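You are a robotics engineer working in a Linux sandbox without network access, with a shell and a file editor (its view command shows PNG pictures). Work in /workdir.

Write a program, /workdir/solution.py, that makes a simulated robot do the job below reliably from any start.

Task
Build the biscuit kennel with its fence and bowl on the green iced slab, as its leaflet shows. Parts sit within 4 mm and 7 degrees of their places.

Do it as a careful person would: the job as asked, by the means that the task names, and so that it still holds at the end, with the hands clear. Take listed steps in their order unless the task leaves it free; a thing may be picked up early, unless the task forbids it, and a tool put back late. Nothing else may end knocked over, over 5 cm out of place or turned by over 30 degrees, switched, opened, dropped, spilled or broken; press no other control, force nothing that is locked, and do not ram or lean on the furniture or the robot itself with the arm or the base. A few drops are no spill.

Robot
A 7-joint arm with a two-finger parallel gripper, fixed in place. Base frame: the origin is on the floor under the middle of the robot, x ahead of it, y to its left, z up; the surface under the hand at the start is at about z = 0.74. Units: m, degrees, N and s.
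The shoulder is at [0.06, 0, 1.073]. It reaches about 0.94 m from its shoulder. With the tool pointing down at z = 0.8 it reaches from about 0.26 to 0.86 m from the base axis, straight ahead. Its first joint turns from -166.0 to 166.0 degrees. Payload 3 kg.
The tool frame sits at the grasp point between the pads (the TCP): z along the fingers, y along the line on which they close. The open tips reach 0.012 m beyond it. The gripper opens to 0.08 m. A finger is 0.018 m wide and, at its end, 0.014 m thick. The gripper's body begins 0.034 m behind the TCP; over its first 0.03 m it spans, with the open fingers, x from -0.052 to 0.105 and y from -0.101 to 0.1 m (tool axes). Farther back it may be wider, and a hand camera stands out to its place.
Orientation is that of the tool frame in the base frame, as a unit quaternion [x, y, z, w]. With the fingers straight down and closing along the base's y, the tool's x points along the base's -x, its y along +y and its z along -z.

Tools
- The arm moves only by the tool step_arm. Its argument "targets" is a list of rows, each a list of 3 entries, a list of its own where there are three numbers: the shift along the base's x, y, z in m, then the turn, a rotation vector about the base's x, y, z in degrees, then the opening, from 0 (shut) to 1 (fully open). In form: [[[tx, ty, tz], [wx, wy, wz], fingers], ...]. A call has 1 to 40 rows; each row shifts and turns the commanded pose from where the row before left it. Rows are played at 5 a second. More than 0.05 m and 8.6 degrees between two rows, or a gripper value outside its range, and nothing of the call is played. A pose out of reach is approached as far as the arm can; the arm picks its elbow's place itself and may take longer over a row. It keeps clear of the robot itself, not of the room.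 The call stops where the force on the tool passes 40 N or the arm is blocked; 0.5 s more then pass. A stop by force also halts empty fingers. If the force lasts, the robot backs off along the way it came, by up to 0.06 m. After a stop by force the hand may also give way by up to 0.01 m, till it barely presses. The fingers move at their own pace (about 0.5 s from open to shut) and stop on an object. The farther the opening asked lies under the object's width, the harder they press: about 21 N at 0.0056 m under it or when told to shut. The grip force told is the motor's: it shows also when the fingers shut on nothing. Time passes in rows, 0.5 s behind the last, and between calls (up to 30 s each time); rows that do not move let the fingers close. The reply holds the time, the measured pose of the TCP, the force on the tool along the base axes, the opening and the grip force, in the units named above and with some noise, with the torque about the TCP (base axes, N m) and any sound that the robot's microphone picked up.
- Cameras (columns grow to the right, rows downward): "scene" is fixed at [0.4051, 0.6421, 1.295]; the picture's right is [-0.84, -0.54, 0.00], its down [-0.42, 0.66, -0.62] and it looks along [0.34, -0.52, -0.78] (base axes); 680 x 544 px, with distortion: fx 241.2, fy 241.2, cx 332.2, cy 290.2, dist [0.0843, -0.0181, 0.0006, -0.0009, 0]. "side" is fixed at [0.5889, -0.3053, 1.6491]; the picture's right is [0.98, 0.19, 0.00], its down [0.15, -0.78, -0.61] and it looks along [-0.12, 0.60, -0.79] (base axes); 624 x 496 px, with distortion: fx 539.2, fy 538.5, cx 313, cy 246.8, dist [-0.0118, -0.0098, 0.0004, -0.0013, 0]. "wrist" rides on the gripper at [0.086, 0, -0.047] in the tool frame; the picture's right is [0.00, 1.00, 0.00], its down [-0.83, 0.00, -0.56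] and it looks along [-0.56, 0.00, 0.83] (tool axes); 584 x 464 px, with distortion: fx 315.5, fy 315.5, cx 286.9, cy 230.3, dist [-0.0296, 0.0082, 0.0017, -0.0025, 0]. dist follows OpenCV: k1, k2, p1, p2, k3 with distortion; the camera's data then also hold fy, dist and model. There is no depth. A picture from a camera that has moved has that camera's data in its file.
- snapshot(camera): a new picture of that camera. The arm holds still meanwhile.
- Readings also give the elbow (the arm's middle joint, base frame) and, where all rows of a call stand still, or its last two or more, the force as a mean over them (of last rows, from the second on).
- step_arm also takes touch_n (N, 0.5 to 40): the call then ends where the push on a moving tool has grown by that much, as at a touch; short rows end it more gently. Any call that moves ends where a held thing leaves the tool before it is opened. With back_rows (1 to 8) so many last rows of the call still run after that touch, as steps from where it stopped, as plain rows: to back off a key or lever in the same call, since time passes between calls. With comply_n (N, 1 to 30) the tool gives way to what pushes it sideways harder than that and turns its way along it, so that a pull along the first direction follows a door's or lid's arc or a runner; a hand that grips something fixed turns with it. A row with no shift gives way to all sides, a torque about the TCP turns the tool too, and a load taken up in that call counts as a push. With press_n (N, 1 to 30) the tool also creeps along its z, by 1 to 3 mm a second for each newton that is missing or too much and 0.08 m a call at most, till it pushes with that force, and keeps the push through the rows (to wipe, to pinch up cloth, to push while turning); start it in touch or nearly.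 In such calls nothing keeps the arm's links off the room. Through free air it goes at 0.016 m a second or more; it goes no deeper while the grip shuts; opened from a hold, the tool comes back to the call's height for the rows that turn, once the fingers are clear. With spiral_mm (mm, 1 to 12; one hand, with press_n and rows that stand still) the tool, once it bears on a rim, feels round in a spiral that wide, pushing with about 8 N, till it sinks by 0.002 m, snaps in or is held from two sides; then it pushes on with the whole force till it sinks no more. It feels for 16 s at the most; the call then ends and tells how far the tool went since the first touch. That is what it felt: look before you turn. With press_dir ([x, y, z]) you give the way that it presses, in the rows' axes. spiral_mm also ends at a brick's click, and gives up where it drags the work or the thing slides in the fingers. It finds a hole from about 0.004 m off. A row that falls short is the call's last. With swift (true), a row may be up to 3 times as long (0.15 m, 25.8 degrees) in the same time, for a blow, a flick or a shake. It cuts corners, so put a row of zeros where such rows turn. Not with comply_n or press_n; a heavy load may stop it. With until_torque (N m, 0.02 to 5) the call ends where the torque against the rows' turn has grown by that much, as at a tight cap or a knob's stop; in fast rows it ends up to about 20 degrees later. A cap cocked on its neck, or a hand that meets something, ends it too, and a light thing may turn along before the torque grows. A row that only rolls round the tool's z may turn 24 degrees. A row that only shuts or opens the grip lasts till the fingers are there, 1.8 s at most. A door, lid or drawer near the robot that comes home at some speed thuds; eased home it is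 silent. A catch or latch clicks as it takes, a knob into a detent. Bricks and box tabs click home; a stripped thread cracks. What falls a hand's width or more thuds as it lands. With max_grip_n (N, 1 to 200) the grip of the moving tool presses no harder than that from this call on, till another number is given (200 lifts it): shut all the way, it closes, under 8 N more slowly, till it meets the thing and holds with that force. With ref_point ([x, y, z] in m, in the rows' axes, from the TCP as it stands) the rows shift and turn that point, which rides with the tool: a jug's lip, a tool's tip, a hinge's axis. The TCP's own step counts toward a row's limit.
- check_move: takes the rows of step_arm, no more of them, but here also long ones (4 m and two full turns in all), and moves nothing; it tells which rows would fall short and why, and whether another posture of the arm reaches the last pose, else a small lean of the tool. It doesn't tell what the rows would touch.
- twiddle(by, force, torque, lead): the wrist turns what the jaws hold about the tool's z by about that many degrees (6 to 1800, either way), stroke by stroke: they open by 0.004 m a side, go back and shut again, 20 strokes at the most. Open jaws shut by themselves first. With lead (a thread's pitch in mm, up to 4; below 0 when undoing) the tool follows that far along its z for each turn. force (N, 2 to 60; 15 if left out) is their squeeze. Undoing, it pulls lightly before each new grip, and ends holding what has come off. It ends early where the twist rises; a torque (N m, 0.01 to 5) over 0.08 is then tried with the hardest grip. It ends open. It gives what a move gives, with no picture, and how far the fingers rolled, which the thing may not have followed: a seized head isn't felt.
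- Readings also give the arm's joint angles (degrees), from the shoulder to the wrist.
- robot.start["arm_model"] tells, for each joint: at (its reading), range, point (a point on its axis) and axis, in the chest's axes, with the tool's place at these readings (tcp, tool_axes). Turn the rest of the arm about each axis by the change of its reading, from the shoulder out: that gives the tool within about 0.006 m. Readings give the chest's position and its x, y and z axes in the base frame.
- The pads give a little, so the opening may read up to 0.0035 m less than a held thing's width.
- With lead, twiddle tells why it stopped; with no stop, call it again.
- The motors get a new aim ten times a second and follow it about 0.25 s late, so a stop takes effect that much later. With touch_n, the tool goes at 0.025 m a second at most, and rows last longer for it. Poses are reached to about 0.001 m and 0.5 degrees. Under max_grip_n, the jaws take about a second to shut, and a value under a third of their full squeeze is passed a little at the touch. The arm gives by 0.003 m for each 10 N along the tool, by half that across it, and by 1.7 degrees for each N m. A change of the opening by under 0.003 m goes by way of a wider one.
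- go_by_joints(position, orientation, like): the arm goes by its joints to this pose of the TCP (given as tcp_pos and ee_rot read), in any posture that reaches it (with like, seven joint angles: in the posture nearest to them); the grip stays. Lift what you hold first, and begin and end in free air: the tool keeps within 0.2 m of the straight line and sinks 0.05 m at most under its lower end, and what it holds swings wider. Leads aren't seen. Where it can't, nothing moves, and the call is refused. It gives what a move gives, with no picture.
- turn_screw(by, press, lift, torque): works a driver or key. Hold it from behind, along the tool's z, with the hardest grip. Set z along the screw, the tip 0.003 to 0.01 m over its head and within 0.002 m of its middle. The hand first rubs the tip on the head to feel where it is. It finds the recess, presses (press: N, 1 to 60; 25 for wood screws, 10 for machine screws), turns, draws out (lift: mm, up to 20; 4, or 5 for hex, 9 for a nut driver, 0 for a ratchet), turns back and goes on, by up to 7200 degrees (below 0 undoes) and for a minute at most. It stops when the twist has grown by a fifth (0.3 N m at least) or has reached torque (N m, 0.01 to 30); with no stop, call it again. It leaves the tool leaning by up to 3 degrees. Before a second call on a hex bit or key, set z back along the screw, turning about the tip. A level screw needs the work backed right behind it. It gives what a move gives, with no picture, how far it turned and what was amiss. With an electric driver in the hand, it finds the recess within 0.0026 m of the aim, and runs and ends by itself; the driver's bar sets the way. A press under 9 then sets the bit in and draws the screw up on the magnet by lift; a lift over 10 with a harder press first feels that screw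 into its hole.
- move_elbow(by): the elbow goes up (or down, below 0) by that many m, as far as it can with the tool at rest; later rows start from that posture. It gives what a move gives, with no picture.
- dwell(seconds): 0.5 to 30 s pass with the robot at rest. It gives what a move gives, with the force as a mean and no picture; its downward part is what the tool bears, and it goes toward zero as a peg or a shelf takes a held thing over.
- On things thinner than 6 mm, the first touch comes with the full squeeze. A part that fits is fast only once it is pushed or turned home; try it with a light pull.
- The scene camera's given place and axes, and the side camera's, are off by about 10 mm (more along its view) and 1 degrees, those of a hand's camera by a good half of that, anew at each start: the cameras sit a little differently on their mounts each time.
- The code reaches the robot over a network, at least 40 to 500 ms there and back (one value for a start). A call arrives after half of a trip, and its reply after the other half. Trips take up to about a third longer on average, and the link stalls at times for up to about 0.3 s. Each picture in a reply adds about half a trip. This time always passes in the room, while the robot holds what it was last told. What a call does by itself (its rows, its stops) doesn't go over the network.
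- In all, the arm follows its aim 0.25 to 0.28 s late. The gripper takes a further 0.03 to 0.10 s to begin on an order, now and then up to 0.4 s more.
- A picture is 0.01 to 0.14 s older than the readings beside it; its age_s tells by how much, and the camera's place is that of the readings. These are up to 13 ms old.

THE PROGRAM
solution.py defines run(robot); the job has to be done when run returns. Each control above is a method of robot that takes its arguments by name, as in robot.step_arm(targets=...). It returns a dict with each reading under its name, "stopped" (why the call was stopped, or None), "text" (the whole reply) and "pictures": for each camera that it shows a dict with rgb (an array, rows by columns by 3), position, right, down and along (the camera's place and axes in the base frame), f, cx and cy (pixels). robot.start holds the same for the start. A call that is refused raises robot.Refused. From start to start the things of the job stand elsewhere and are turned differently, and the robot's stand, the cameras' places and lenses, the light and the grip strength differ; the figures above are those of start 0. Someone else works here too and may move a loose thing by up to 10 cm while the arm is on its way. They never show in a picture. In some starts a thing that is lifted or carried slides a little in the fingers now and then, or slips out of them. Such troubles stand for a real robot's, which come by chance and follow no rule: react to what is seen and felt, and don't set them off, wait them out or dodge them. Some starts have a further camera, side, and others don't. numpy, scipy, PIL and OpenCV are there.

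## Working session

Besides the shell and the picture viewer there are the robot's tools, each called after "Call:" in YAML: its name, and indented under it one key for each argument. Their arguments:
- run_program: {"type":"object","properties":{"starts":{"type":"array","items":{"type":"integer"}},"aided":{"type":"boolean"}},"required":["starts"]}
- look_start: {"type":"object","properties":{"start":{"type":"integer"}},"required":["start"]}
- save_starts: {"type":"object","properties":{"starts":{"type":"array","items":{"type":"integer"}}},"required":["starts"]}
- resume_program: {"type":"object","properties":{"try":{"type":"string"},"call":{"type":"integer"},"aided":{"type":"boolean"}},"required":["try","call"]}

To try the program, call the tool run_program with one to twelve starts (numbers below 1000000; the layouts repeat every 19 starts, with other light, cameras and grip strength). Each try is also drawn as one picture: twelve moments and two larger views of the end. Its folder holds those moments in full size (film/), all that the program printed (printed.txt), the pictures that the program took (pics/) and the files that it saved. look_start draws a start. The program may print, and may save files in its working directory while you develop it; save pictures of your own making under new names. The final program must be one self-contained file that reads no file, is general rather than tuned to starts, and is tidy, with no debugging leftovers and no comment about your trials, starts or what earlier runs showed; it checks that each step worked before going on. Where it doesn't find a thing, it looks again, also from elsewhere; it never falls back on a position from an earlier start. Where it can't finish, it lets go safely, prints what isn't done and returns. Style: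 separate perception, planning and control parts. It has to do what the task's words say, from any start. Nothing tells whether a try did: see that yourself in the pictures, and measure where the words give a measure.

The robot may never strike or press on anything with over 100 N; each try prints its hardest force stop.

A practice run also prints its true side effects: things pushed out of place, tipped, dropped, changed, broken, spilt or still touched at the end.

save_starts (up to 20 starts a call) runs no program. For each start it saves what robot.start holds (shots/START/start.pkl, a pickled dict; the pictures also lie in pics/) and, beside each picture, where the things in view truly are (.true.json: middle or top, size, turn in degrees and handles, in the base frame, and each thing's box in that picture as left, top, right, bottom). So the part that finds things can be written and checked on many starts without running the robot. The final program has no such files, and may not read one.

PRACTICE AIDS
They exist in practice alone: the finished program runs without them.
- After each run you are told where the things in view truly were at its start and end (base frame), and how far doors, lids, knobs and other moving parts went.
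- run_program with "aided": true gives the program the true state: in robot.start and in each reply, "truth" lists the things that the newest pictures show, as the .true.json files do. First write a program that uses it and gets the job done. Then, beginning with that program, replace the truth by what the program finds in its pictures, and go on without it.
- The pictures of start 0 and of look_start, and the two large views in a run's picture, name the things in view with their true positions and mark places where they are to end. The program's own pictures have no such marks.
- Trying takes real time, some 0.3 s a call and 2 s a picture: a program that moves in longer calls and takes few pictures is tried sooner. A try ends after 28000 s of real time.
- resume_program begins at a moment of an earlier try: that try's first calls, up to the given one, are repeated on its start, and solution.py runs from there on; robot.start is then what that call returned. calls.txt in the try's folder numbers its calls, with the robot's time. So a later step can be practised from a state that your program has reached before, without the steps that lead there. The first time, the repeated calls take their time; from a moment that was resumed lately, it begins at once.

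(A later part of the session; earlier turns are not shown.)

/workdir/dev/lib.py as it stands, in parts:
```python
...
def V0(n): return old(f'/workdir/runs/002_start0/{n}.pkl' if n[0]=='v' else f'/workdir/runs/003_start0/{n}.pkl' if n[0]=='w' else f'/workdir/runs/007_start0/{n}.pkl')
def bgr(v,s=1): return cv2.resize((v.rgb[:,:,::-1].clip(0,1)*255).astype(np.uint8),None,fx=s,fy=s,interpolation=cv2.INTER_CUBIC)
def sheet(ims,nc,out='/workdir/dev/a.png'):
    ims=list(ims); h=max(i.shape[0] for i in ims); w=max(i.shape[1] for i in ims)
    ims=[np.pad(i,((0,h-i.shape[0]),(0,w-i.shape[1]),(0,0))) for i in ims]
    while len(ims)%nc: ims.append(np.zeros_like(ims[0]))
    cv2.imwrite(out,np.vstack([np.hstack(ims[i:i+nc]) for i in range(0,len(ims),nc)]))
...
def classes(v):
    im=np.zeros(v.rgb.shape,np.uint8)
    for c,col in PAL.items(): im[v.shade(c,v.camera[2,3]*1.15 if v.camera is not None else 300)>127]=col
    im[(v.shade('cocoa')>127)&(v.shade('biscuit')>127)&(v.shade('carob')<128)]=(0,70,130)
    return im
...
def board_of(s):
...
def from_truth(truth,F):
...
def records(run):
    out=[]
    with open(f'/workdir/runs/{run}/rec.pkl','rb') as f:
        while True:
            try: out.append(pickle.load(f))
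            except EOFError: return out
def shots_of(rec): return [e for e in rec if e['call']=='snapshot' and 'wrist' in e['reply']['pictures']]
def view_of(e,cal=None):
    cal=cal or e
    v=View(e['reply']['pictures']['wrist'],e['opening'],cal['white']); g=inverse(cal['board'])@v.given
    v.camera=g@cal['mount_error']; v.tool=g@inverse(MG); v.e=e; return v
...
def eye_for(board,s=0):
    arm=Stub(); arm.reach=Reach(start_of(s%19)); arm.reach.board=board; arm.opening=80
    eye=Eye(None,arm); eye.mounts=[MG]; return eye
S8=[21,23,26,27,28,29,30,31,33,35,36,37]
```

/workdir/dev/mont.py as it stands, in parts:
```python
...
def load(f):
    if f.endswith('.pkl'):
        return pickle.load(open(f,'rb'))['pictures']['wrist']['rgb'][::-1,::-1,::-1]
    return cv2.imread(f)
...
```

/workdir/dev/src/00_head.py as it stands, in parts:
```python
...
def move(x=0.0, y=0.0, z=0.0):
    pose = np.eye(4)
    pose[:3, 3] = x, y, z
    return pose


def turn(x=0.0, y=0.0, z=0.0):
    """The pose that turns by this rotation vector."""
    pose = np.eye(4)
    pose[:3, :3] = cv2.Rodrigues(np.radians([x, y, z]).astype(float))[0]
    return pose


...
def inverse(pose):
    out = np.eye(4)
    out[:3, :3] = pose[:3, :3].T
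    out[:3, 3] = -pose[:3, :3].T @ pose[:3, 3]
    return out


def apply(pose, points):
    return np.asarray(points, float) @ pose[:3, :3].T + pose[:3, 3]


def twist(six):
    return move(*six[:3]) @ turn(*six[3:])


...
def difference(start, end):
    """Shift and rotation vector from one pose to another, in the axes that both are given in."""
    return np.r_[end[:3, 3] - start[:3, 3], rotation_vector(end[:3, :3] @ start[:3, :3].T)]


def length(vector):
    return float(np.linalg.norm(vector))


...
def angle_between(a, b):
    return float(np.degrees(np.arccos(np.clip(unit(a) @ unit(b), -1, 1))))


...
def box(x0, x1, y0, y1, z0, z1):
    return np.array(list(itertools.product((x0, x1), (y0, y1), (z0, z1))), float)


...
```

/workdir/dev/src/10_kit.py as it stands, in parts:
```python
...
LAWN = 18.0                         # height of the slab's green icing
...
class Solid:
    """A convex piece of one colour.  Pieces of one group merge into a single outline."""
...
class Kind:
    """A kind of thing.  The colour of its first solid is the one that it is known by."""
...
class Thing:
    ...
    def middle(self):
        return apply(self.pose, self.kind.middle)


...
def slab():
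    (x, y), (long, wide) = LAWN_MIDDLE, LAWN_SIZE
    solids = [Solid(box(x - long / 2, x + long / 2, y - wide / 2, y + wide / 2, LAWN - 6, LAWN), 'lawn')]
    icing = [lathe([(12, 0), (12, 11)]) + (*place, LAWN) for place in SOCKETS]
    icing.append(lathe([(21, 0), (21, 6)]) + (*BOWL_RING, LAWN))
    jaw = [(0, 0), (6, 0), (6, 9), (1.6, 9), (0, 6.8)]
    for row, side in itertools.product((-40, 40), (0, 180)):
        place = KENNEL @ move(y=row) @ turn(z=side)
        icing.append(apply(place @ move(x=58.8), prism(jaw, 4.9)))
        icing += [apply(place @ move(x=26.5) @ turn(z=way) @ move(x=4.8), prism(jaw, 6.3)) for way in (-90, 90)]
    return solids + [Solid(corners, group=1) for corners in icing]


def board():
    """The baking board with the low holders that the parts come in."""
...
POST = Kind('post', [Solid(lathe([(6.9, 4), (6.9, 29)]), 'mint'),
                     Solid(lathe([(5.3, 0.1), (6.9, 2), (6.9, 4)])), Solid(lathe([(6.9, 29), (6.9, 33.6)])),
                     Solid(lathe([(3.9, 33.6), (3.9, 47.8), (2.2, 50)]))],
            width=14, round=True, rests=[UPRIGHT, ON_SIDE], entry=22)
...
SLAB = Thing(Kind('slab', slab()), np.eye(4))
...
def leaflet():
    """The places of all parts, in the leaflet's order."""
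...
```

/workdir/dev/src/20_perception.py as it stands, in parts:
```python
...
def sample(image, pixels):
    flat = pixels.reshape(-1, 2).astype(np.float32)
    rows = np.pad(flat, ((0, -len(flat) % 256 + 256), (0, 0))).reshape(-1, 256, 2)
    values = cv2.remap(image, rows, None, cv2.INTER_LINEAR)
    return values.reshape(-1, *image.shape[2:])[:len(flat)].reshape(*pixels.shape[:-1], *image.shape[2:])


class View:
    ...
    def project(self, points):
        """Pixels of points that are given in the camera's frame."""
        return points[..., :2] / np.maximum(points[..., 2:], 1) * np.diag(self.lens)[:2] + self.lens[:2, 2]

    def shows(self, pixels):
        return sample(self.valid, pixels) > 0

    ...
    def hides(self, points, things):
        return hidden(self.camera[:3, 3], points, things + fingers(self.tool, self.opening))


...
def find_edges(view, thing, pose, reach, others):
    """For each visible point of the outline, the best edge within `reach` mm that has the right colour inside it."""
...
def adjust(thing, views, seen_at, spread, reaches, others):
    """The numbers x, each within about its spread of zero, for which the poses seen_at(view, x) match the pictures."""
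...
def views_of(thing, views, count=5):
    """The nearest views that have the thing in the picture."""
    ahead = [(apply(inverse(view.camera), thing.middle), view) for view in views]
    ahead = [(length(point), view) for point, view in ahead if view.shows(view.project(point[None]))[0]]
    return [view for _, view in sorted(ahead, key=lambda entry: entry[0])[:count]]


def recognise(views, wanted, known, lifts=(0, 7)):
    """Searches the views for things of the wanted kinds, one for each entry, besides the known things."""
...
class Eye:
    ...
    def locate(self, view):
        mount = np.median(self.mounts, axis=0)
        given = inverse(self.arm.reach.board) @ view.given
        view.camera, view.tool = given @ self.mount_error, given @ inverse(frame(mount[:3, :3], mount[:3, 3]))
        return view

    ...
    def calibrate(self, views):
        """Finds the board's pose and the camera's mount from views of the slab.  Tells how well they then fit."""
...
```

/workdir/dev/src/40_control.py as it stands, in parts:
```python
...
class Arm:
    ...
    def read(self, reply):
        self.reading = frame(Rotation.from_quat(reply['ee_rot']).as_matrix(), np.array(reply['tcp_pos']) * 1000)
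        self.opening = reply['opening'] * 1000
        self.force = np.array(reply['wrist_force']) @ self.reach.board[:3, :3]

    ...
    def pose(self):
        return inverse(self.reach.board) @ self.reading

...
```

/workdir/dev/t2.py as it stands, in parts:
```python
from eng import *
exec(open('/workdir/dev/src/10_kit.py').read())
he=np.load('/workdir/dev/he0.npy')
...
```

```bash
cd /workdir; for f in 5 6 7 8; do echo "--- t$f"; cat dev/t$f.py; done; cat shots/0/pics/000_side.true.json | head -c 2500
```

```text
--- t5
from lib import *
for s in map(int,sys.argv[1:]):
    R=Reach(start_of(s)); R.board=board_of(s); P=Planner(R); loose=layout(s); placed=[]; print('---',s,R.shoulder)
    for seat in leaflet():
        t0=time.time(); c=[t for t in loose if t.kind is seat.kind]
        if not c: print('  none',seat.name); continue
        t=c[0]; loose.remove(t)
        pl=P.transfer(t,[move(z=4*(seat.kind is STICK))@seat.pose],loose+placed)
        if pl is None: print('  NO PLAN',seat.name,t.pose[:3,3])
        else:
            a=t.pose@pl.pick; b=pl.place@pl.hold
            f=lambda T,ob,op:f"h {split_turn(T)[0]:4.0f} lean {length(split_turn(T)[1]):2.0f} post {np.round(R.posture(T))} gaps {np.round(ob.gaps(T,op),1)}"
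            print(f"  {seat.name:11s} {pl.cost:4.1f} {t.pose[:2,3].round()} z {pl.hold[2,3]:.0f} {f(a,Obstacles(loose+placed+[t]),pl.opening)} | {f(b,Obstacles(loose+placed),t.kind.width+9)} {time.time()-t0:.1f}s")
        placed.append(Thing(seat.kind,seat.pose))
--- t6
from lib import *
for s in (7,17,4):
    R=Reach(start_of(s)); R.board=board_of(s); P=Planner(R); L=layout(s); t=[t for t in L if t.kind is ROOF and t.pose[0,3]>300][0]
    ob=Obstacles([x for x in L if x.kind is not ROOF]+[t]); out=[]
    for c,h in holds(ROOF):
        for _,p in equals(ROOF,t.pose):
            T=p@h; out.append((R.posture(T)[0],split_turn(T)[0],length(split_turn(T)[1]),R.posture(T)[1:],T))
    out.sort(key=lambda o:-o[0]); print(s)
    for o in out[:7]: print('  ',np.round(o[:3],1),np.round(o[3]),np.round(ob.gaps(o[4],32),1))
--- t7
from lib import *
# offline check of calibration and recognition on the old start 0 pictures
class A: pass
arm=A(); arm.reach=Reach(start_of(0)); arm.reach.board=move(8,-10,-4)@board_of(0)@turn(z=1.5); arm.opening=80
eye=Eye(None,arm); eye.mounts=[MG]
vs=[eye.locate(V0(n)) for n in 'v05 w00 w02 w03 w04 w06 v00'.split()]
t0=time.time(); eye.balance(vs); print(eye.calibrate(vs),difference(board_of(0),arm.reach.board),difference(np.eye(4),eye.mount_error),eye.white,time.time()-t0)
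vs=[V0(n) for n in 'v08 v12 v13 v14 w09 w10 w13 w17 w18 w22 w23 w16'.split()]
t0=time.time(); f=recognise(vs,[s.kind for s in leaflet()],[]); print(time.time()-t0)
for t in f: print(show(t))
--- t8
from lib import *
rec=records('008_start21'); sh=shots_of(rec); vs=[view_of(e,sh[-1]) for e in sh]
for v in vs: print(v.tool[:3,3].round(),v.camera[:3,3].round(),np.round(split_turn(v.tool)[0]),length(split_turn(v.tool)[1]).__round__())
sheet([cv2.resize(bgr(v)[::-1,::-1],None,fx=.6,fy=.6,interpolation=cv2.INTER_AREA) for v in vs],5)
sheet([overlay(v,[SLAB],s=2) for v in vs[1:7]],2,'/workdir/dev/b.png')
for s in S8:
    r=records(f'008_start{s}'); p=r[0]['reply']['pictures']['wrist']; print(s,p['f'],p['fy'],p['cx'],p['cy'],p['dist'],p['rgb'].shape,list(r[0]['reply']['pictures']))
{"time_s": 0.0, "things": [{"name": "closed biscuit gable", "centre": [0.419, 0.592, 0.799], "size": [0.134, 0.008, 0.1], "yaw": -45.0, "tilt": 0, "foot_top_z": [0.749, 0.849], "box": [298, 139, 335, 191]}, {"name": "biscuit doorway gable", "centre": [0.366, 0.539, 0.799], "size": [0.134, 0.008, 0.1], "yaw": -45.0, "tilt": 0, "foot_top_z": [0.749, 0.849], "box": [271, 151, 306, 205]}, {"name": "biscuit side wall", "centre": [0.313, 0.486, 0.78], "size": [0.116, 0.008, 0.062], "yaw": -45.0, "tilt": 0, "foot_top_z": [0.749, 0.811], "box": [244, 166, 276, 219]}, {"name": "biscuit side wall", "centre": [0.26, 0.433, 0.78], "size": [0.116, 0.008, 0.062], "yaw": -45.0, "tilt": 0, "foot_top_z": [0.749, 0.811], "box": [213, 180, 245, 234]}, {"name": "dark biscuit roof", "centre": [0.741, 0.228, 0.761], "size": [0.066, 0.124, 0.024], "yaw": -45.0, "tilt": 0, "foot_top_z": [0.749, 0.773], "box": [413, 305, 487, 366]}, {"name": "dark biscuit roof", "centre": [0.838, 0.156, 0.761], "size": [0.066, 0.124, 0.024],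 "yaw": -134.0, "tilt": 0, "foot_top_z": [0.749, 0.773], "box": [465, 343, 545, 419]}, {"name": "red striped ridge stick", "centre": [0.702, 0.111, 0.763], "size": [0.012, 0.012, 0.124], "yaw": 45.0, "tilt": 90, "foot_top_z": [0.756, 0.769], "box": [400, 358, 453, 419]}, {"name": "green striped fence post", "centre": [0.384, 0.197, 0.765], "size": [0.014, 0.014, 0.05], "yaw": 127.0, "tilt": 0, "foot_top_z": [0.74, 0.79], "box": [254, 304, 263, 323]}, {"name": "green striped fence post", "centre": [0.321, 0.281, 0.765], "size": [0.014, 0.014, 0.05], "yaw": -143.0, "tilt": 0, "foot_top_z": [0.74, 0.79], "box": [233, 263, 242, 282]}, {"name": "green striped fence post", "centre": [0.506, 0.149, 0.774], "size": [0.014, 0.014, 0.05], "yaw": 91.0, "tilt": 0, "foot_top_z": [0.749, 0.799], "box": [313, 336, 321, 355]}, {"name": "green striped fence post", "centre": [0.441, 0.158, 0.765], "size": [0.014, 0.014, 0.05], "yaw": -148.0, "tilt": 0, "foot_top_z": [0.74, 0.79], "box": [279, 328, 287, 346]}, {"name": "pink wafer rail", "centre": [0.663, 0.072, 0.76], "size": [0.108, 0.022, 0.008], "yaw": -45.0, "tilt": 0, "foot_top_z": [0.756, 0.764], "box": [375, 376, 427, 436]}, {"name": "pink wafer rail", "centre": [0.624, 0.033, 0.76], "size": [0.108, 0.022, 0.008], "yaw": -45.0, "tilt": 0, "foot_top_z": [0.756, 0.764], "box": [349, 393, 401, 456]}, {"name": "little carob bowl", "centre": [0.373, 0.251, 0.758], "size": [0.032, 0.032, 0.019], "yaw": -179.0, "tilt": 0, "foot_
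```

View /workdir/start0/pics/000_side.png

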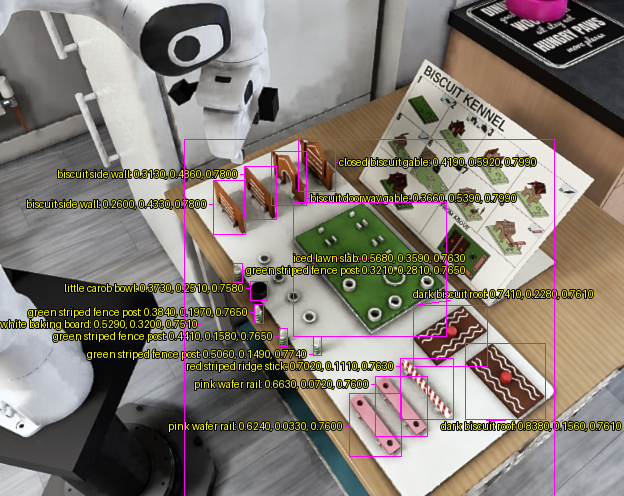

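```bash
cd /workdir/dev; grep -o '"name": "iced lawn slab"[^}]*}' ../shots/0/pics/000_side.true.json; grep -o '"name": "white baking[^}]*}' ../shots/0/pics/000_side.true.json; cat > t9.py <<'E'
from lib import *
ICE=Kind('ice',SLAB.kind.solids[1:]); res={k:[] for k in 'x0 x1 y0 y1 zx0 zx1 zy0 zy1'.split()}
for s in S8:
    rec=records(f'008_start{s}'); sh=shots_of(rec); vs=[view_of(e,sh[-1]) for e in sh]
    eye=eye_for(board_of(s),s); eye.mount_error=sh[-1]['mount_error']
    for v in vs: eye.locate(v)
    vs=[v for v in vs if v.shows(v.project(apply(inverse(v.camera),[(-50,60,18),(112,35,18)]))).any()]
    for it in range(2):
        x=adjust(Thing(ICE,np.eye(4)),vs,lambda view,x: inverse(view.camera@twist(x[6:]))@twist(x[:6]),(5,5,5,.01,.01,2,5,5,5,1,1,1),(4,3,2,1.5,1.5),[])
        eye.arm.reach.board=eye.arm.reach.board@twist(x[:6]); eye.mount_error=eye.mount_error@twist(x[6:])
        for v in vs: eye.locate(v)
    print(s,len(vs),difference(board_of(s),eye.arm.reach.board),difference(np.eye(4),eye.mount_error))
    for v in vs:
        L=Thing(Kind('lawn',SLAB.kind.solids[:1]),np.eye(4)); e=find_edges(v,L,inverse(v.camera),5,[Thing(ICE,np.eye(4))])
        ray=np.c_[(e.pixels-v.lens[:2,2])/np.diag(v.lens)[:2],np.ones(len(e.pixels))]@v.camera[:3,:3].T; c=v.camera[:3,3]
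        for p,r,w in zip(e.points,ray,e.weights):
            if w<.5: continue
            k='x0' if p[0]<-129.9 else 'x1' if p[0]>129.9 else 'y0' if p[1]<-32.4 else 'y1'
            a=0 if k[0]=='x' else 1
            q=c+r*(18-c[2])/r[2]
            res[k if p[2]>17.9 else 'z'+k].append((q[a],r[a]/-r[2]))
for k,r in res.items():
    r=np.array(r)
    if len(r):
        print(k,len(r),[(round(np.median(r[m,1]),2),round(np.median(r[m,0]),2)) for m in np.array_split(np.argsort(r[:,1]),6)])
E
time python t9.py 2>&1 | sed 's/np.float64//g'
```

```text
"name": "iced lawn slab", "centre": [0.568, 0.359, 0.763], "size": [0.27, 0.185, 0.029], "yaw": -45.0, "tilt": 0, "foot_top_z": [0.749, 0.778], "box": [293, 202, 446, 336]}
"name": "white baking board", "centre": [0.529, 0.32, 0.751], "size": [0.8, 0.33, 0.022], "yaw": -45.0, "tilt": 0, "foot_top_z": [0.74, 0.762], "box": [184, 139, 554, 499]}
21 12 [ 0.61 -0.53 -0.68  0.   -0.   -0.59] [ 0.03 -2.2  -6.4  -0.56  0.1   0.54]
23 12 [ 0.03 -0.37  0.53 -0.   -0.   -0.08] [-1.85  0.44 -7.1  -0.46 -0.92  0.44]
26 11 [ 1.4  -0.74 -4.71  0.   -0.   -0.32] [1.95 5.93 9.43 0.54 0.32 0.76]
27 12 [-0.24  0.1   0.51 -0.   -0.    0.05] [ 3.14 -0.01 -0.41 -0.19 -0.54 -0.28]
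28 12 [ 0.11  0.26  0.72 -0.   -0.    0.13] [-3.4   4.78  1.13 -0.18  0.32 -0.8 ]
29 11 [-0.24 -0.48  0.3   0.    0.    0.  ] [ 2.69  2.42  9.95  0.26  0.62 -0.08]
30 12 [-1.07 -0.02  0.6   0.    0.    0.06] [ 0.96 -1.67  1.21  0.25 -0.15  0.57]
31 10 [ 0.71 -0.89 -0.46  0.   -0.    0.06] [-2.3  -2.56  8.86 -0.82  0.21  0.27]
33 12 [-0.19 -0.09  0.98 -0.   -0.    0.04] [-0.24 -3.78 -4.1  -0.02 -0.05  0.8 ]
35 12 [ 0.01  0.07 -0.5  -0.    0.   -0.09] [ 0.24  2.99 -9.4  -0.22 -0.21  0.05]
36 12 [-0.39 -0.49 -2.69 -0.   -0.   -0.4 ] [-0.93 -1.41  1.39 -0.76  0.02  0.  ]
37 12 [-0.41  0.32  0.4   0.   -0.   -0.01] [ 1.47  1.46 -9.59  0.09 -0.49 -0.47]
x0 6959 [((-1.35), (-127.62)), ((-0.85), (-130.92)), ((-0.79), (-128.83)), ((-0.66), (-129.28)), ((-0.44), (-129.58)), ((-0.16), (-130.07))]
x1 4759 [((0.18), (129.29)), ((0.22), (128.88)), ((0.56), (128.42)), ((0.68), (128.67)), ((0.71), (128.65)), ((1.15), (127.54))]
y0 7188 [((-0.49), (-31.83)), ((-0.44), (-31.77)), ((-0.42), (-32.3)), ((-0.39), (-32.32)), ((-0.32), (-32.02)), ((-0.09), (-32.17))]
y1 12780 [((0.42), (142.07)), ((0.48), (142.13)), ((0.52), (142.1)), ((0.82), (141.1)), ((0.98), (141.03)), ((1.58), (140.31))]
zx0 980 [((0.58), (-132.96)), ((0.6), (-133.88)), ((0.61), (-134.59)), ((0.62), (-133.44)), ((0.63), (-134.54)), ((0.63), (-133.3))]
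zx1 69 [((0.17), (128.47)), ((0.19), (128.44)), ((0.21), (128.2)), ((0.67), (127.0)), ((0.7), (126.65)), ((1.2), (126.15))]
zy0 7906 [((0.13), (-32.48)), ((0.31), (-34.22)), ((0.46), (-34.79)), ((0.67), (-37.36)), ((0.7), (-37.55)), ((0.72), (-35.03))]
real	0m39.456s
user	0m35.985s
sys	0m1.085s
```

```bash
cd /workdir/dev; cat > t10.py <<'E'
from lib import *
import os
ICE=Kind('ice',SLAB.kind.solids[1:]); res={k:[] for k in 'x0 x1 y0 y1 zx0 zx1 zy0 zy1'.split()}
names=[os.path.basename(f)[:-4] for f in sorted(glob.glob('/workdir/runs/002_start0/v*.pkl')+glob.glob('/workdir/runs/003_start0/w*.pkl'))]
vs=[V0(n) for n in names]
for n,v in zip(names,vs):
        L=Thing(Kind('lawn',SLAB.kind.solids[:1]),np.eye(4)); e=find_edges(v,L,inverse(v.camera),5,[Thing(ICE,np.eye(4))])
        if (e.weights>.5).sum()>100: print(n,v.camera[:3,3].round(),end='; ')
        ray=np.c_[(e.pixels-v.lens[:2,2])/np.diag(v.lens)[:2],np.ones(len(e.pixels))]@v.camera[:3,:3].T; c=v.camera[:3,3]
        for p,r,w in zip(e.points,ray,e.weights):
            if w<.5: continue
            k='x0' if p[0]<-129.9 else 'x1' if p[0]>129.9 else 'y0' if p[1]<-32.4 else 'y1'
            a=0 if k[0]=='x' else 1
            q=c+r*(18-c[2])/r[2]
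            res[k if p[2]>17.9 else 'z'+k].append((q[a],r[a]/-r[2]))
print()
for k,r in res.items():
    r=np.array(r)
    if len(r)>20:
        print(k,len(r),[(round(np.median(r[m,1]),2),round(np.median(r[m,0]),2)) for m in np.array_split(np.argsort(r[:,1]),6)])
sheet([bgr(V0(n),1.5)[::-1,::-1] for n in ('w00','w03','w04','w06')],2)
E
time python t10.py 2>&1 | sed 's/np.float64//g'
```

```text
v00 [ -7. -21. 371.]; v03 [-92.  73. 248.]; v04 [ 85.  73. 247.]; v05 [ -4.  33. 268.]; v06 [-54. -33. 166.]; v07 [ 66. -35. 166.]; v08 [-271. -157.  271.]; v10 [-274.  -93.  213.]; v13 [266. -27. 176.]; v14 [  -3. -271.  168.]; w00 [-164.   57.  182.]; w01 [-33.  60. 153.]; w02 [  6.   7. 208.]; w03 [-14.  14. 170.]; w04 [ 43.  53. 154.]; w05 [163.  51. 152.]; w06 [  -0. -161.  120.]; w07 [ 108. -104.  127.]; w08 [-153.   13.  126.]; w09 [-345.   81.  257.]; w10 [-338.  -67.  232.]; w11 [-267.  184.  255.]; w13 [-83.  75. 260.]; w14 [-273. -132.  179.]; w15 [-272. -263.  120.]; w17 [ -33. -307.  100.]; w18 [ 101. -252.  107.]; w24 [140.  49. 176.]; 
x0 822 [((-2.18), (-128.09)), ((-1.25), (-128.12)), ((-0.76), (-129.26)), ((-0.52), (-130.29)), ((-0.5), (-129.65)), ((-0.19), (-129.28))]
x1 527 [((0.19), (129.3)), ((0.38), (128.78)), ((0.43), (128.96)), ((0.64), (128.89)), ((1.2), (128.02)), ((1.95), (127.0))]
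y0 1050 [((-0.68), (-31.11)), ((-0.62), (-31.31)), ((-0.54), (-31.37)), ((-0.41), (-31.56)), ((-0.3), (-31.68)), ((-0.26), (-32.01))]
y1 2236 [((0.3), (141.74)), ((0.52), (141.41)), ((0.65), (141.71)), ((0.84), (141.26)), ((1.18), (140.29)), ((2.94), (139.71))]
zx0 903 [((0.2), (-130.69)), ((0.21), (-130.7)), ((0.55), (-132.76)), ((0.71), (-134.32)), ((0.85), (-134.56)), ((0.95), (-134.68))]
zx1 397 [((-0.84), (134.99)), ((-0.82), (135.22)), ((-0.25), (130.18)), ((-0.24), (130.86)), ((-0.06), (129.99)), ((-0.06), (130.89))]
zy0 1288 [((0.0), (-32.29)), ((0.02), (-32.63)), ((0.61), (-35.5)), ((1.19), (-39.85)), ((1.71), (-42.16)), ((2.39), (-50.02))]
zy1 41 [((-0.17), (143.01)), ((-0.17), (143.09)), ((-0.17), (143.19)), ((-0.17), (143.23)), ((-0.17), (143.29)), ((-0.17), (143.35))]
real	0m2.488s
user	0m2.474s
sys	0m0.525s
```

View /workdir/dev/a.png

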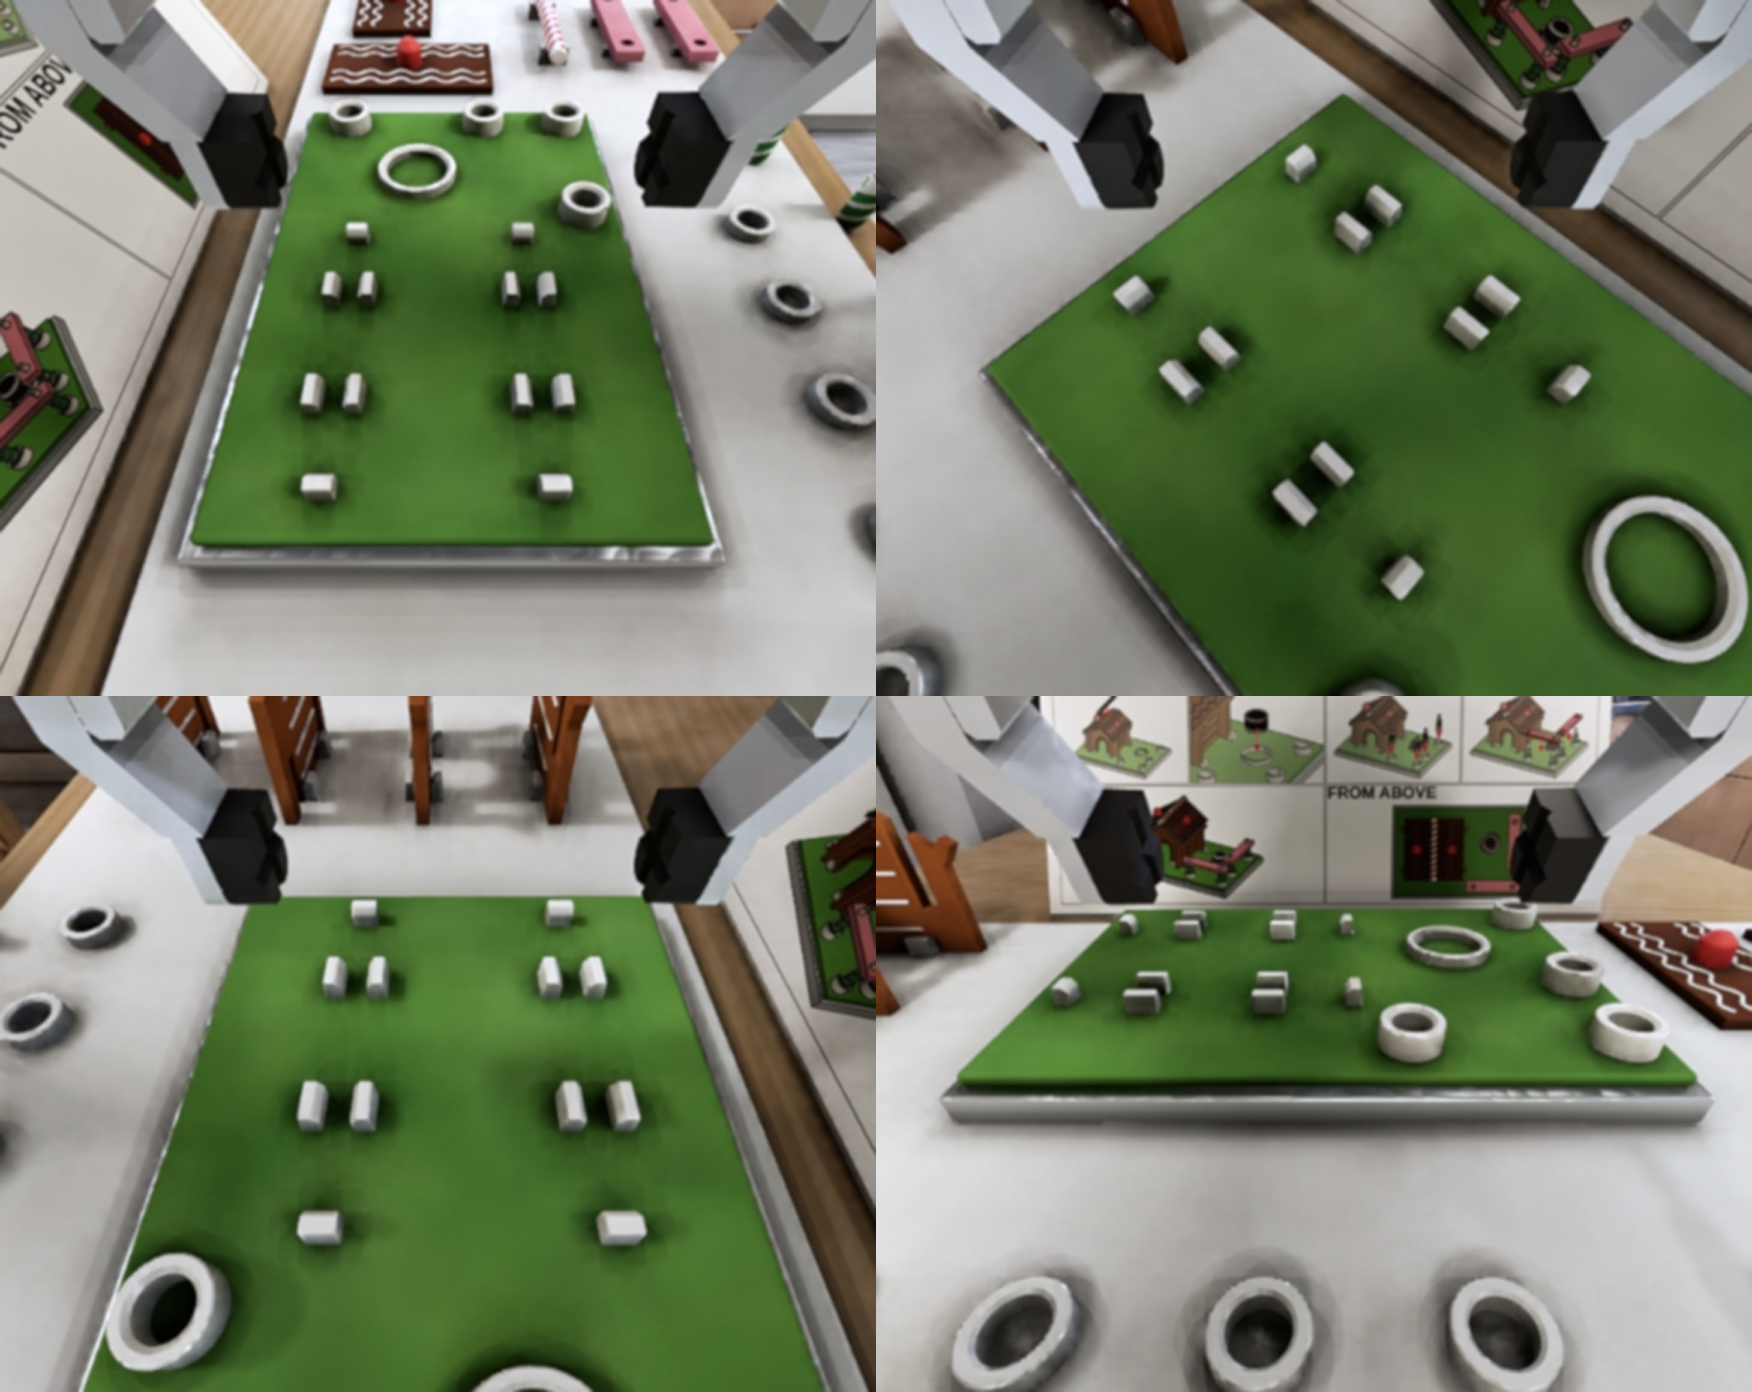

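```bash
cd /workdir/dev; python - <<'E'
import re
p='src/10_kit.py'; s=open(p).read()
s=s.replace("""    solids = [Solid(box(x - long / 2, x + long / 2, y - wide / 2, y + wide / 2, LAWN - 6, LAWN), 'lawn')]
""","""    layers = [box(-long / 2 + inset, long / 2 - inset, -wide / 2 + inset, wide / 2 - inset, -depth, -depth)
              for inset, depth in ((2, 0.2), (0.3, 2), (0.3, 5.5))]
    solids = [Solid(np.vstack(layers) + (x, y, LAWN), 'lawn')]
""")
open(p,'w').write(s)
E
cat > t11.py <<'E'
from lib import *
for s in S8:
    rec=records(f'008_start{s}'); sh=shots_of(rec); out=f'{s}'
    for sel in (range(1,7),range(0,7),[0,1,2,3,4,5,6,7,10,11,14,15,16]):
        vs=[view_of(sh[i],sh[-1]) for i in sel]
        eye=eye_for(move(3,-4,2)@board_of(s)@turn(z=1),s)
        for v in vs: eye.locate(v)
        q=eye.calibrate(vs)
        out+=f' | {q:.2f} {difference(board_of(s),eye.arm.reach.board)[[0,1,2,5]]}'
    print(out,difference(np.eye(4),eye.mount_error))
E
time python t11.py
```

```text
21 | 0.68 [ 0.11 -0.06 -0.13 -0.26] | 0.68 [ 0.16 -0.13 -0.18 -0.16] | 0.66 [ 0.23 -0.25 -0.19 -0.01] [ 0.32  0.98 -4.73  0.24  0.09  0.21]
23 | 0.70 [-0.08 -0.15  0.2  -0.21] | 0.70 [-0.06 -0.19  0.17 -0.14] | 0.68 [-0.05 -0.23  0.15 -0.05] [-1.67  0.35 -6.9  -0.5  -0.96  0.39]
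26 | 0.73 [-0.6  -0.28 -0.09 -0.21] | 0.74 [-0.57 -0.34 -0.1  -0.13] | 0.71 [-0.54 -0.42 -0.18 -0.02] [2.52 6.14 7.07 0.64 0.18 0.29]
27 | 0.67 [-0.    0.05  0.07  0.22] | 0.67 [-0.06  0.09  0.1   0.14] | 0.63 [-0.15  0.2   0.14 -0.03] [ 2.94 -0.53 -0.52 -0.32 -0.51 -0.25]
28 | 0.66 [0.11 0.24 0.38 0.18] | 0.67 [0.12 0.24 0.38 0.18] | 0.65 [0.05 0.32 0.48 0.06] [-3.9   4.96  1.23 -0.13  0.44 -0.68]
29 | 0.64 [-0.21 -0.65 -0.31  0.16] | 0.64 [-0.18 -0.72 -0.45  0.23] | 0.62 [-0.25 -0.6  -0.06  0.06] [ 2.75  2.75  9.74  0.34  0.58 -0.1 ]
30 | 0.68 [-0.76  0.03 -0.08  0.14] | 0.69 [-0.75  0.01 -0.08  0.16] | 0.65 [-0.83  0.11 -0.    0.01] [ 1.13 -2.48  1.09  0.04 -0.19  0.55]
31 | 0.68 [ 0.25 -0.35  0.    0.36] | 0.68 [ 0.29 -0.4  -0.01  0.42] | 0.66 [ 0.14 -0.18  0.12  0.08] [-2.3   0.75 10.45  0.03  0.17  0.38]
33 | 0.69 [-0.09  0.03  0.09  0.11] | 0.70 [-0.09  0.03  0.09  0.12] | 0.68 [-0.17  0.12  0.12 -0.01] [ 0.3  -4.17 -3.79 -0.08 -0.18  0.81]
35 | 0.66 [-0.01 -0.16 -0.08  0.27] | 0.66 [-0.02 -0.19 -0.05  0.25] | 0.63 [-0.19  0.02  0.02 -0.02] [  0.59   3.55 -10.07  -0.14  -0.27  -0.  ]
36 | 0.73 [-0.58 -0.35  0.41  0.18] | 0.73 [-0.58 -0.35  0.42  0.16] | 0.70 [-0.66 -0.24  0.52  0.02] [ 0.13  1.91  0.14 -0.06 -0.21 -0.41]
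37 | 0.70 [-0.19 -0.03  0.25  0.44] | 0.70 [-0.2  -0.03  0.26  0.43] | 0.66 [-0.44  0.22  0.3   0.05] [  1.51   1.35 -10.04   0.03  -0.52  -0.52]
real	1m51.423s
user	1m38.598s
sys	0m2.545s
```

```bash
cd /workdir/dev; cat >> lib.py <<'E'
import os
def cal_views(s,run='008'):
    rec=records(f'{run}_start{s}'); sh=shots_of(rec)[:17]; vs=[view_of(e,sh[-1]) for e in sh]; f=f'/workdir/dev/cal_{run}_{s}.pkl'
    eye=eye_for(sh[-1]['board'],s); eye.mount_error=sh[-1]['mount_error']
    if os.path.exists(f): eye.arm.reach.board,eye.mount_error=pickle.load(open(f,'rb'))
    for v in vs: eye.locate(v)
    if not os.path.exists(f):
        eye.calibrate(vs); pickle.dump((eye.arm.reach.board,eye.mount_error),open(f,'wb'))
    th={}
    for e in sh:
        for t in e['reply']['truth']: th[(t['name'],tuple(t['centre']))]=t
    return vs,from_truth(th.values(),eye.arm.reach.board)
def compare(found,truth):
    out=''; used=set()
    for t in truth:
        c=[f for f in found if f.kind is t.kind and length(f.middle-t.middle)<15]
        if not c: out+=f' MISS {t.kind.name}{t.middle.round()}'
        else:
            f=c[0]; used.add(f); d=length(f.middle-t.middle); a=abs(angle_between(f.pose[:3,2],t.pose[:3,2])); a=min(a,180-a)
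            if d>2 or a>5 or f.quality<.5: out+=f' [{t.kind.name} d{d:.1f} a{a:.0f} q{f.quality:.2f}]'
    for f in found:
        if f not in used: out+=f' FALSE {f.kind.name}{f.middle.round()} q{f.quality:.2f}'
    return out
E
cat > t12.py <<'E'
from lib import *
import cProfile,pstats
for s in map(int,sys.argv[1:]):
    vs,tr=cal_views(s); t0=time.time()
    pr=cProfile.Profile(); pr.enable()
    f=recognise(vs,[q.kind for q in leaflet()],[]); pr.disable()
    print(s,len(tr),round(time.time()-t0),compare(f,tr),flush=True)
if len(sys.argv)==2: pstats.Stats(pr).sort_stats('tottime').print_stats(10)
E
(python t12.py 21 | cut -c1-400 > /tmp/o1) & python t12.py 26 27 > /tmp/o2; wait; cat /tmp/o1 /tmp/o2
```

```text
21 14 48  MISS closed gable[-270.  115.   50.] MISS side wall[-270. -110.   31.] MISS ridge stick[269. -26.  14.] MISS post[ -16. -175.   16.] MISS post[-364. -181.   16.] MISS post[182. -72.  25.] MISS post[-244. -137.   25.] MISS bowl[  68. -156.    9.]
         3827986 function calls (3821528 primitive calls) in 48.020 seconds

   Ordered by: internal time
   List reduced from 238 to 10 due to restriction <10>

   ncalls  tottime  percall  cumtime  percall filename:lineno(function)
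        8   11.512    1.439   18.284    2.286 /workdir/dev/src/20_perception.py:257(guesses)
    70621    5.608    0.000    5.608    0.000 {method 'reduce' of 'numpy.ufunc' objects}
     1312    4.224    0.003    6.977    0.005 /workdir/dev/src/20_perception.py:74(hidden)
     1076    1.877    0.002    7.128    0.007 /workdir/dev/src/20_perception.py:104(outline)
     1076    1.876    0.002   19.468    0.018 /workdir/dev/src/20_perception.py:136(find_edges)
      884    1.375    0.002    1.375    0.002 {warpPerspective}
2780/2685    1.159    0.000    3.658    0.001 /workdir/dev/src/20_perception.py:55(shade)
    53266    1.013    0.000    1.067    0.000 /workdir/dev/src/00_head.py:52(apply)
     9849    0.890    0.000    0.890    0.000 {remap}


26 14 53  MISS ridge stick[270. -25.  14.] MISS post[-151. -158.   25.] MISS post[-341.  -73.   25.] MISS post[-170. -116.   25.] MISS post[-248. -142.   25.] MISS bowl[ -46. -175.    6.]
27 14 41  [closed gable d0.6 a0 q0.49] MISS side wall[-270. -110.   31.] MISS ridge stick[270. -26.  14.] MISS post[-181.  -60.   25.] MISS post[-277. -154.   25.] MISS post[ -82. -161.   25.] MISS post[-180. -112.   25.] [bowl d1.4 a88 q0.43]
```

```bash
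cd /workdir/dev; cat > t13.py <<'E'
from lib import *
vs,tr=cal_views(int(sys.argv[1])); ims=[]
for i in map(int,sys.argv[2:]): ims+=[bgr(vs[i])[::-1,::-1],classes(vs[i])[::-1,::-1]]
sheet(ims,4)
E
python t13.py 21 7 8 10 11 13 14 15 16
```

```text
(no output)
```

View /workdir/dev/a.png

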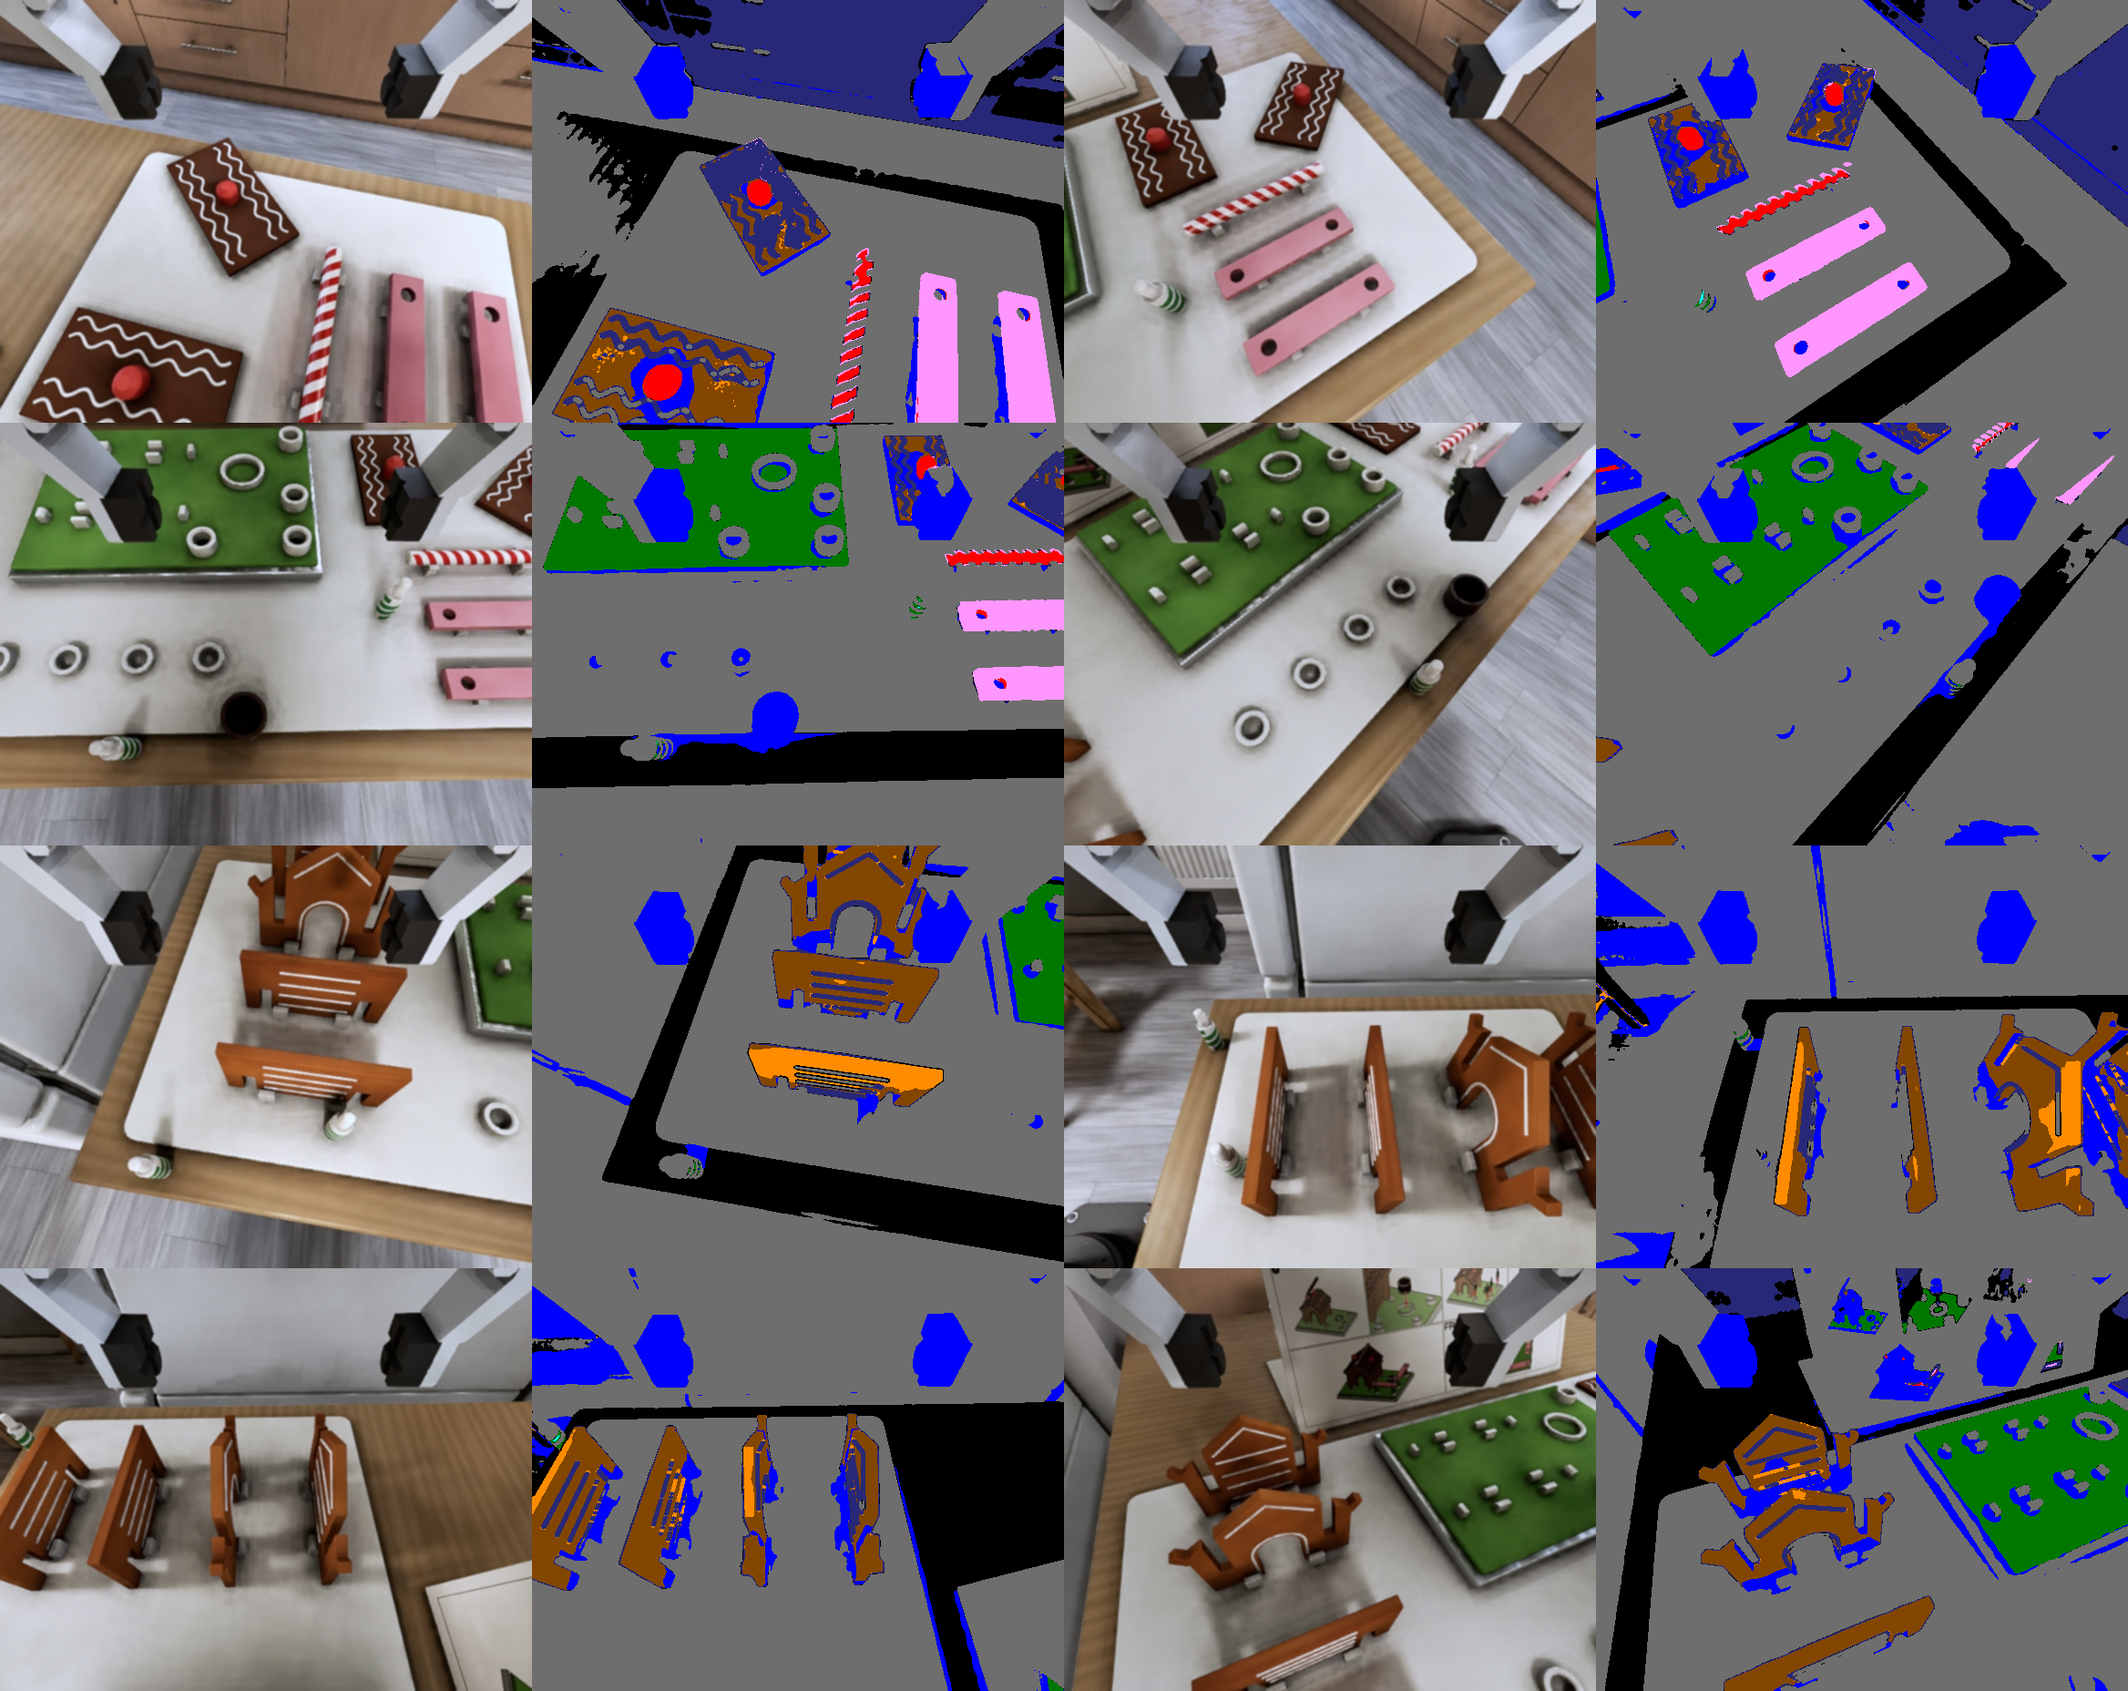

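```bash
cd /workdir/dev; cat > t14.py <<'E'
from lib import *
ims=[]; H=[]
for s in S8:
    vs,tr=cal_views(s); row=[]
    for t in tr:
        if t.kind is not POST: continue
        for v in views_of(t,vs,2):
            c=apply(t.pose,POST.core); p=v.project(apply(inverse(v.camera),c)); m=v.shows(p)&~v.hides(c,[x for x in tr if x is not t])
            q=v.project(apply(inverse(v.camera),t.middle)[None])[0]
            row.append(cv2.resize(cv2.getRectSubPix(bgr(v),(64,64),tuple(map(float,q)))[::-1,::-1],None,fx=2,fy=2,interpolation=cv2.INTER_CUBIC))
            if m.sum()>40:
                rgb=sample(v.rgb,p[m]); g=rgb[:,1]-(rgb[:,0]+rgb[:,2])/2; k=np.argsort(-g)[:m.sum()//4]
                H.append((s,*cv2.cvtColor(rgb[k].mean(0)[None,None],cv2.COLOR_RGB2HSV)[0,0],g.mean()/rgb.mean(),*np.percentile(g/rgb.mean(1),[10,90])))
    ims+=row[:8]+[np.zeros((128,128,3),np.uint8)]*(8-len(row[:8]))
sheet(ims,16); H=np.array(H); print(np.percentile(H[:,1:],[0,5,25,50,75,95,100],axis=0))
E
time python t14.py
```

```text
[[ 27.91   0.01   0.08  -0.02  -0.04  -0.01]
 [ 38.77   0.04   0.19  -0.01  -0.03   0.  ]
 [ 89.6    0.13   0.26   0.01  -0.02   0.12]
 [111.92   0.27   0.37   0.07  -0.01   0.3 ]
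 [126.     0.39   0.48   0.11  -0.01   0.59]
 [131.93   0.49   0.75   0.16   0.01   0.77]
 [358.17   0.63   0.89   0.21   0.03   1.08]]
real	1m1.135s
user	0m46.336s
sys	0m2.400s
```

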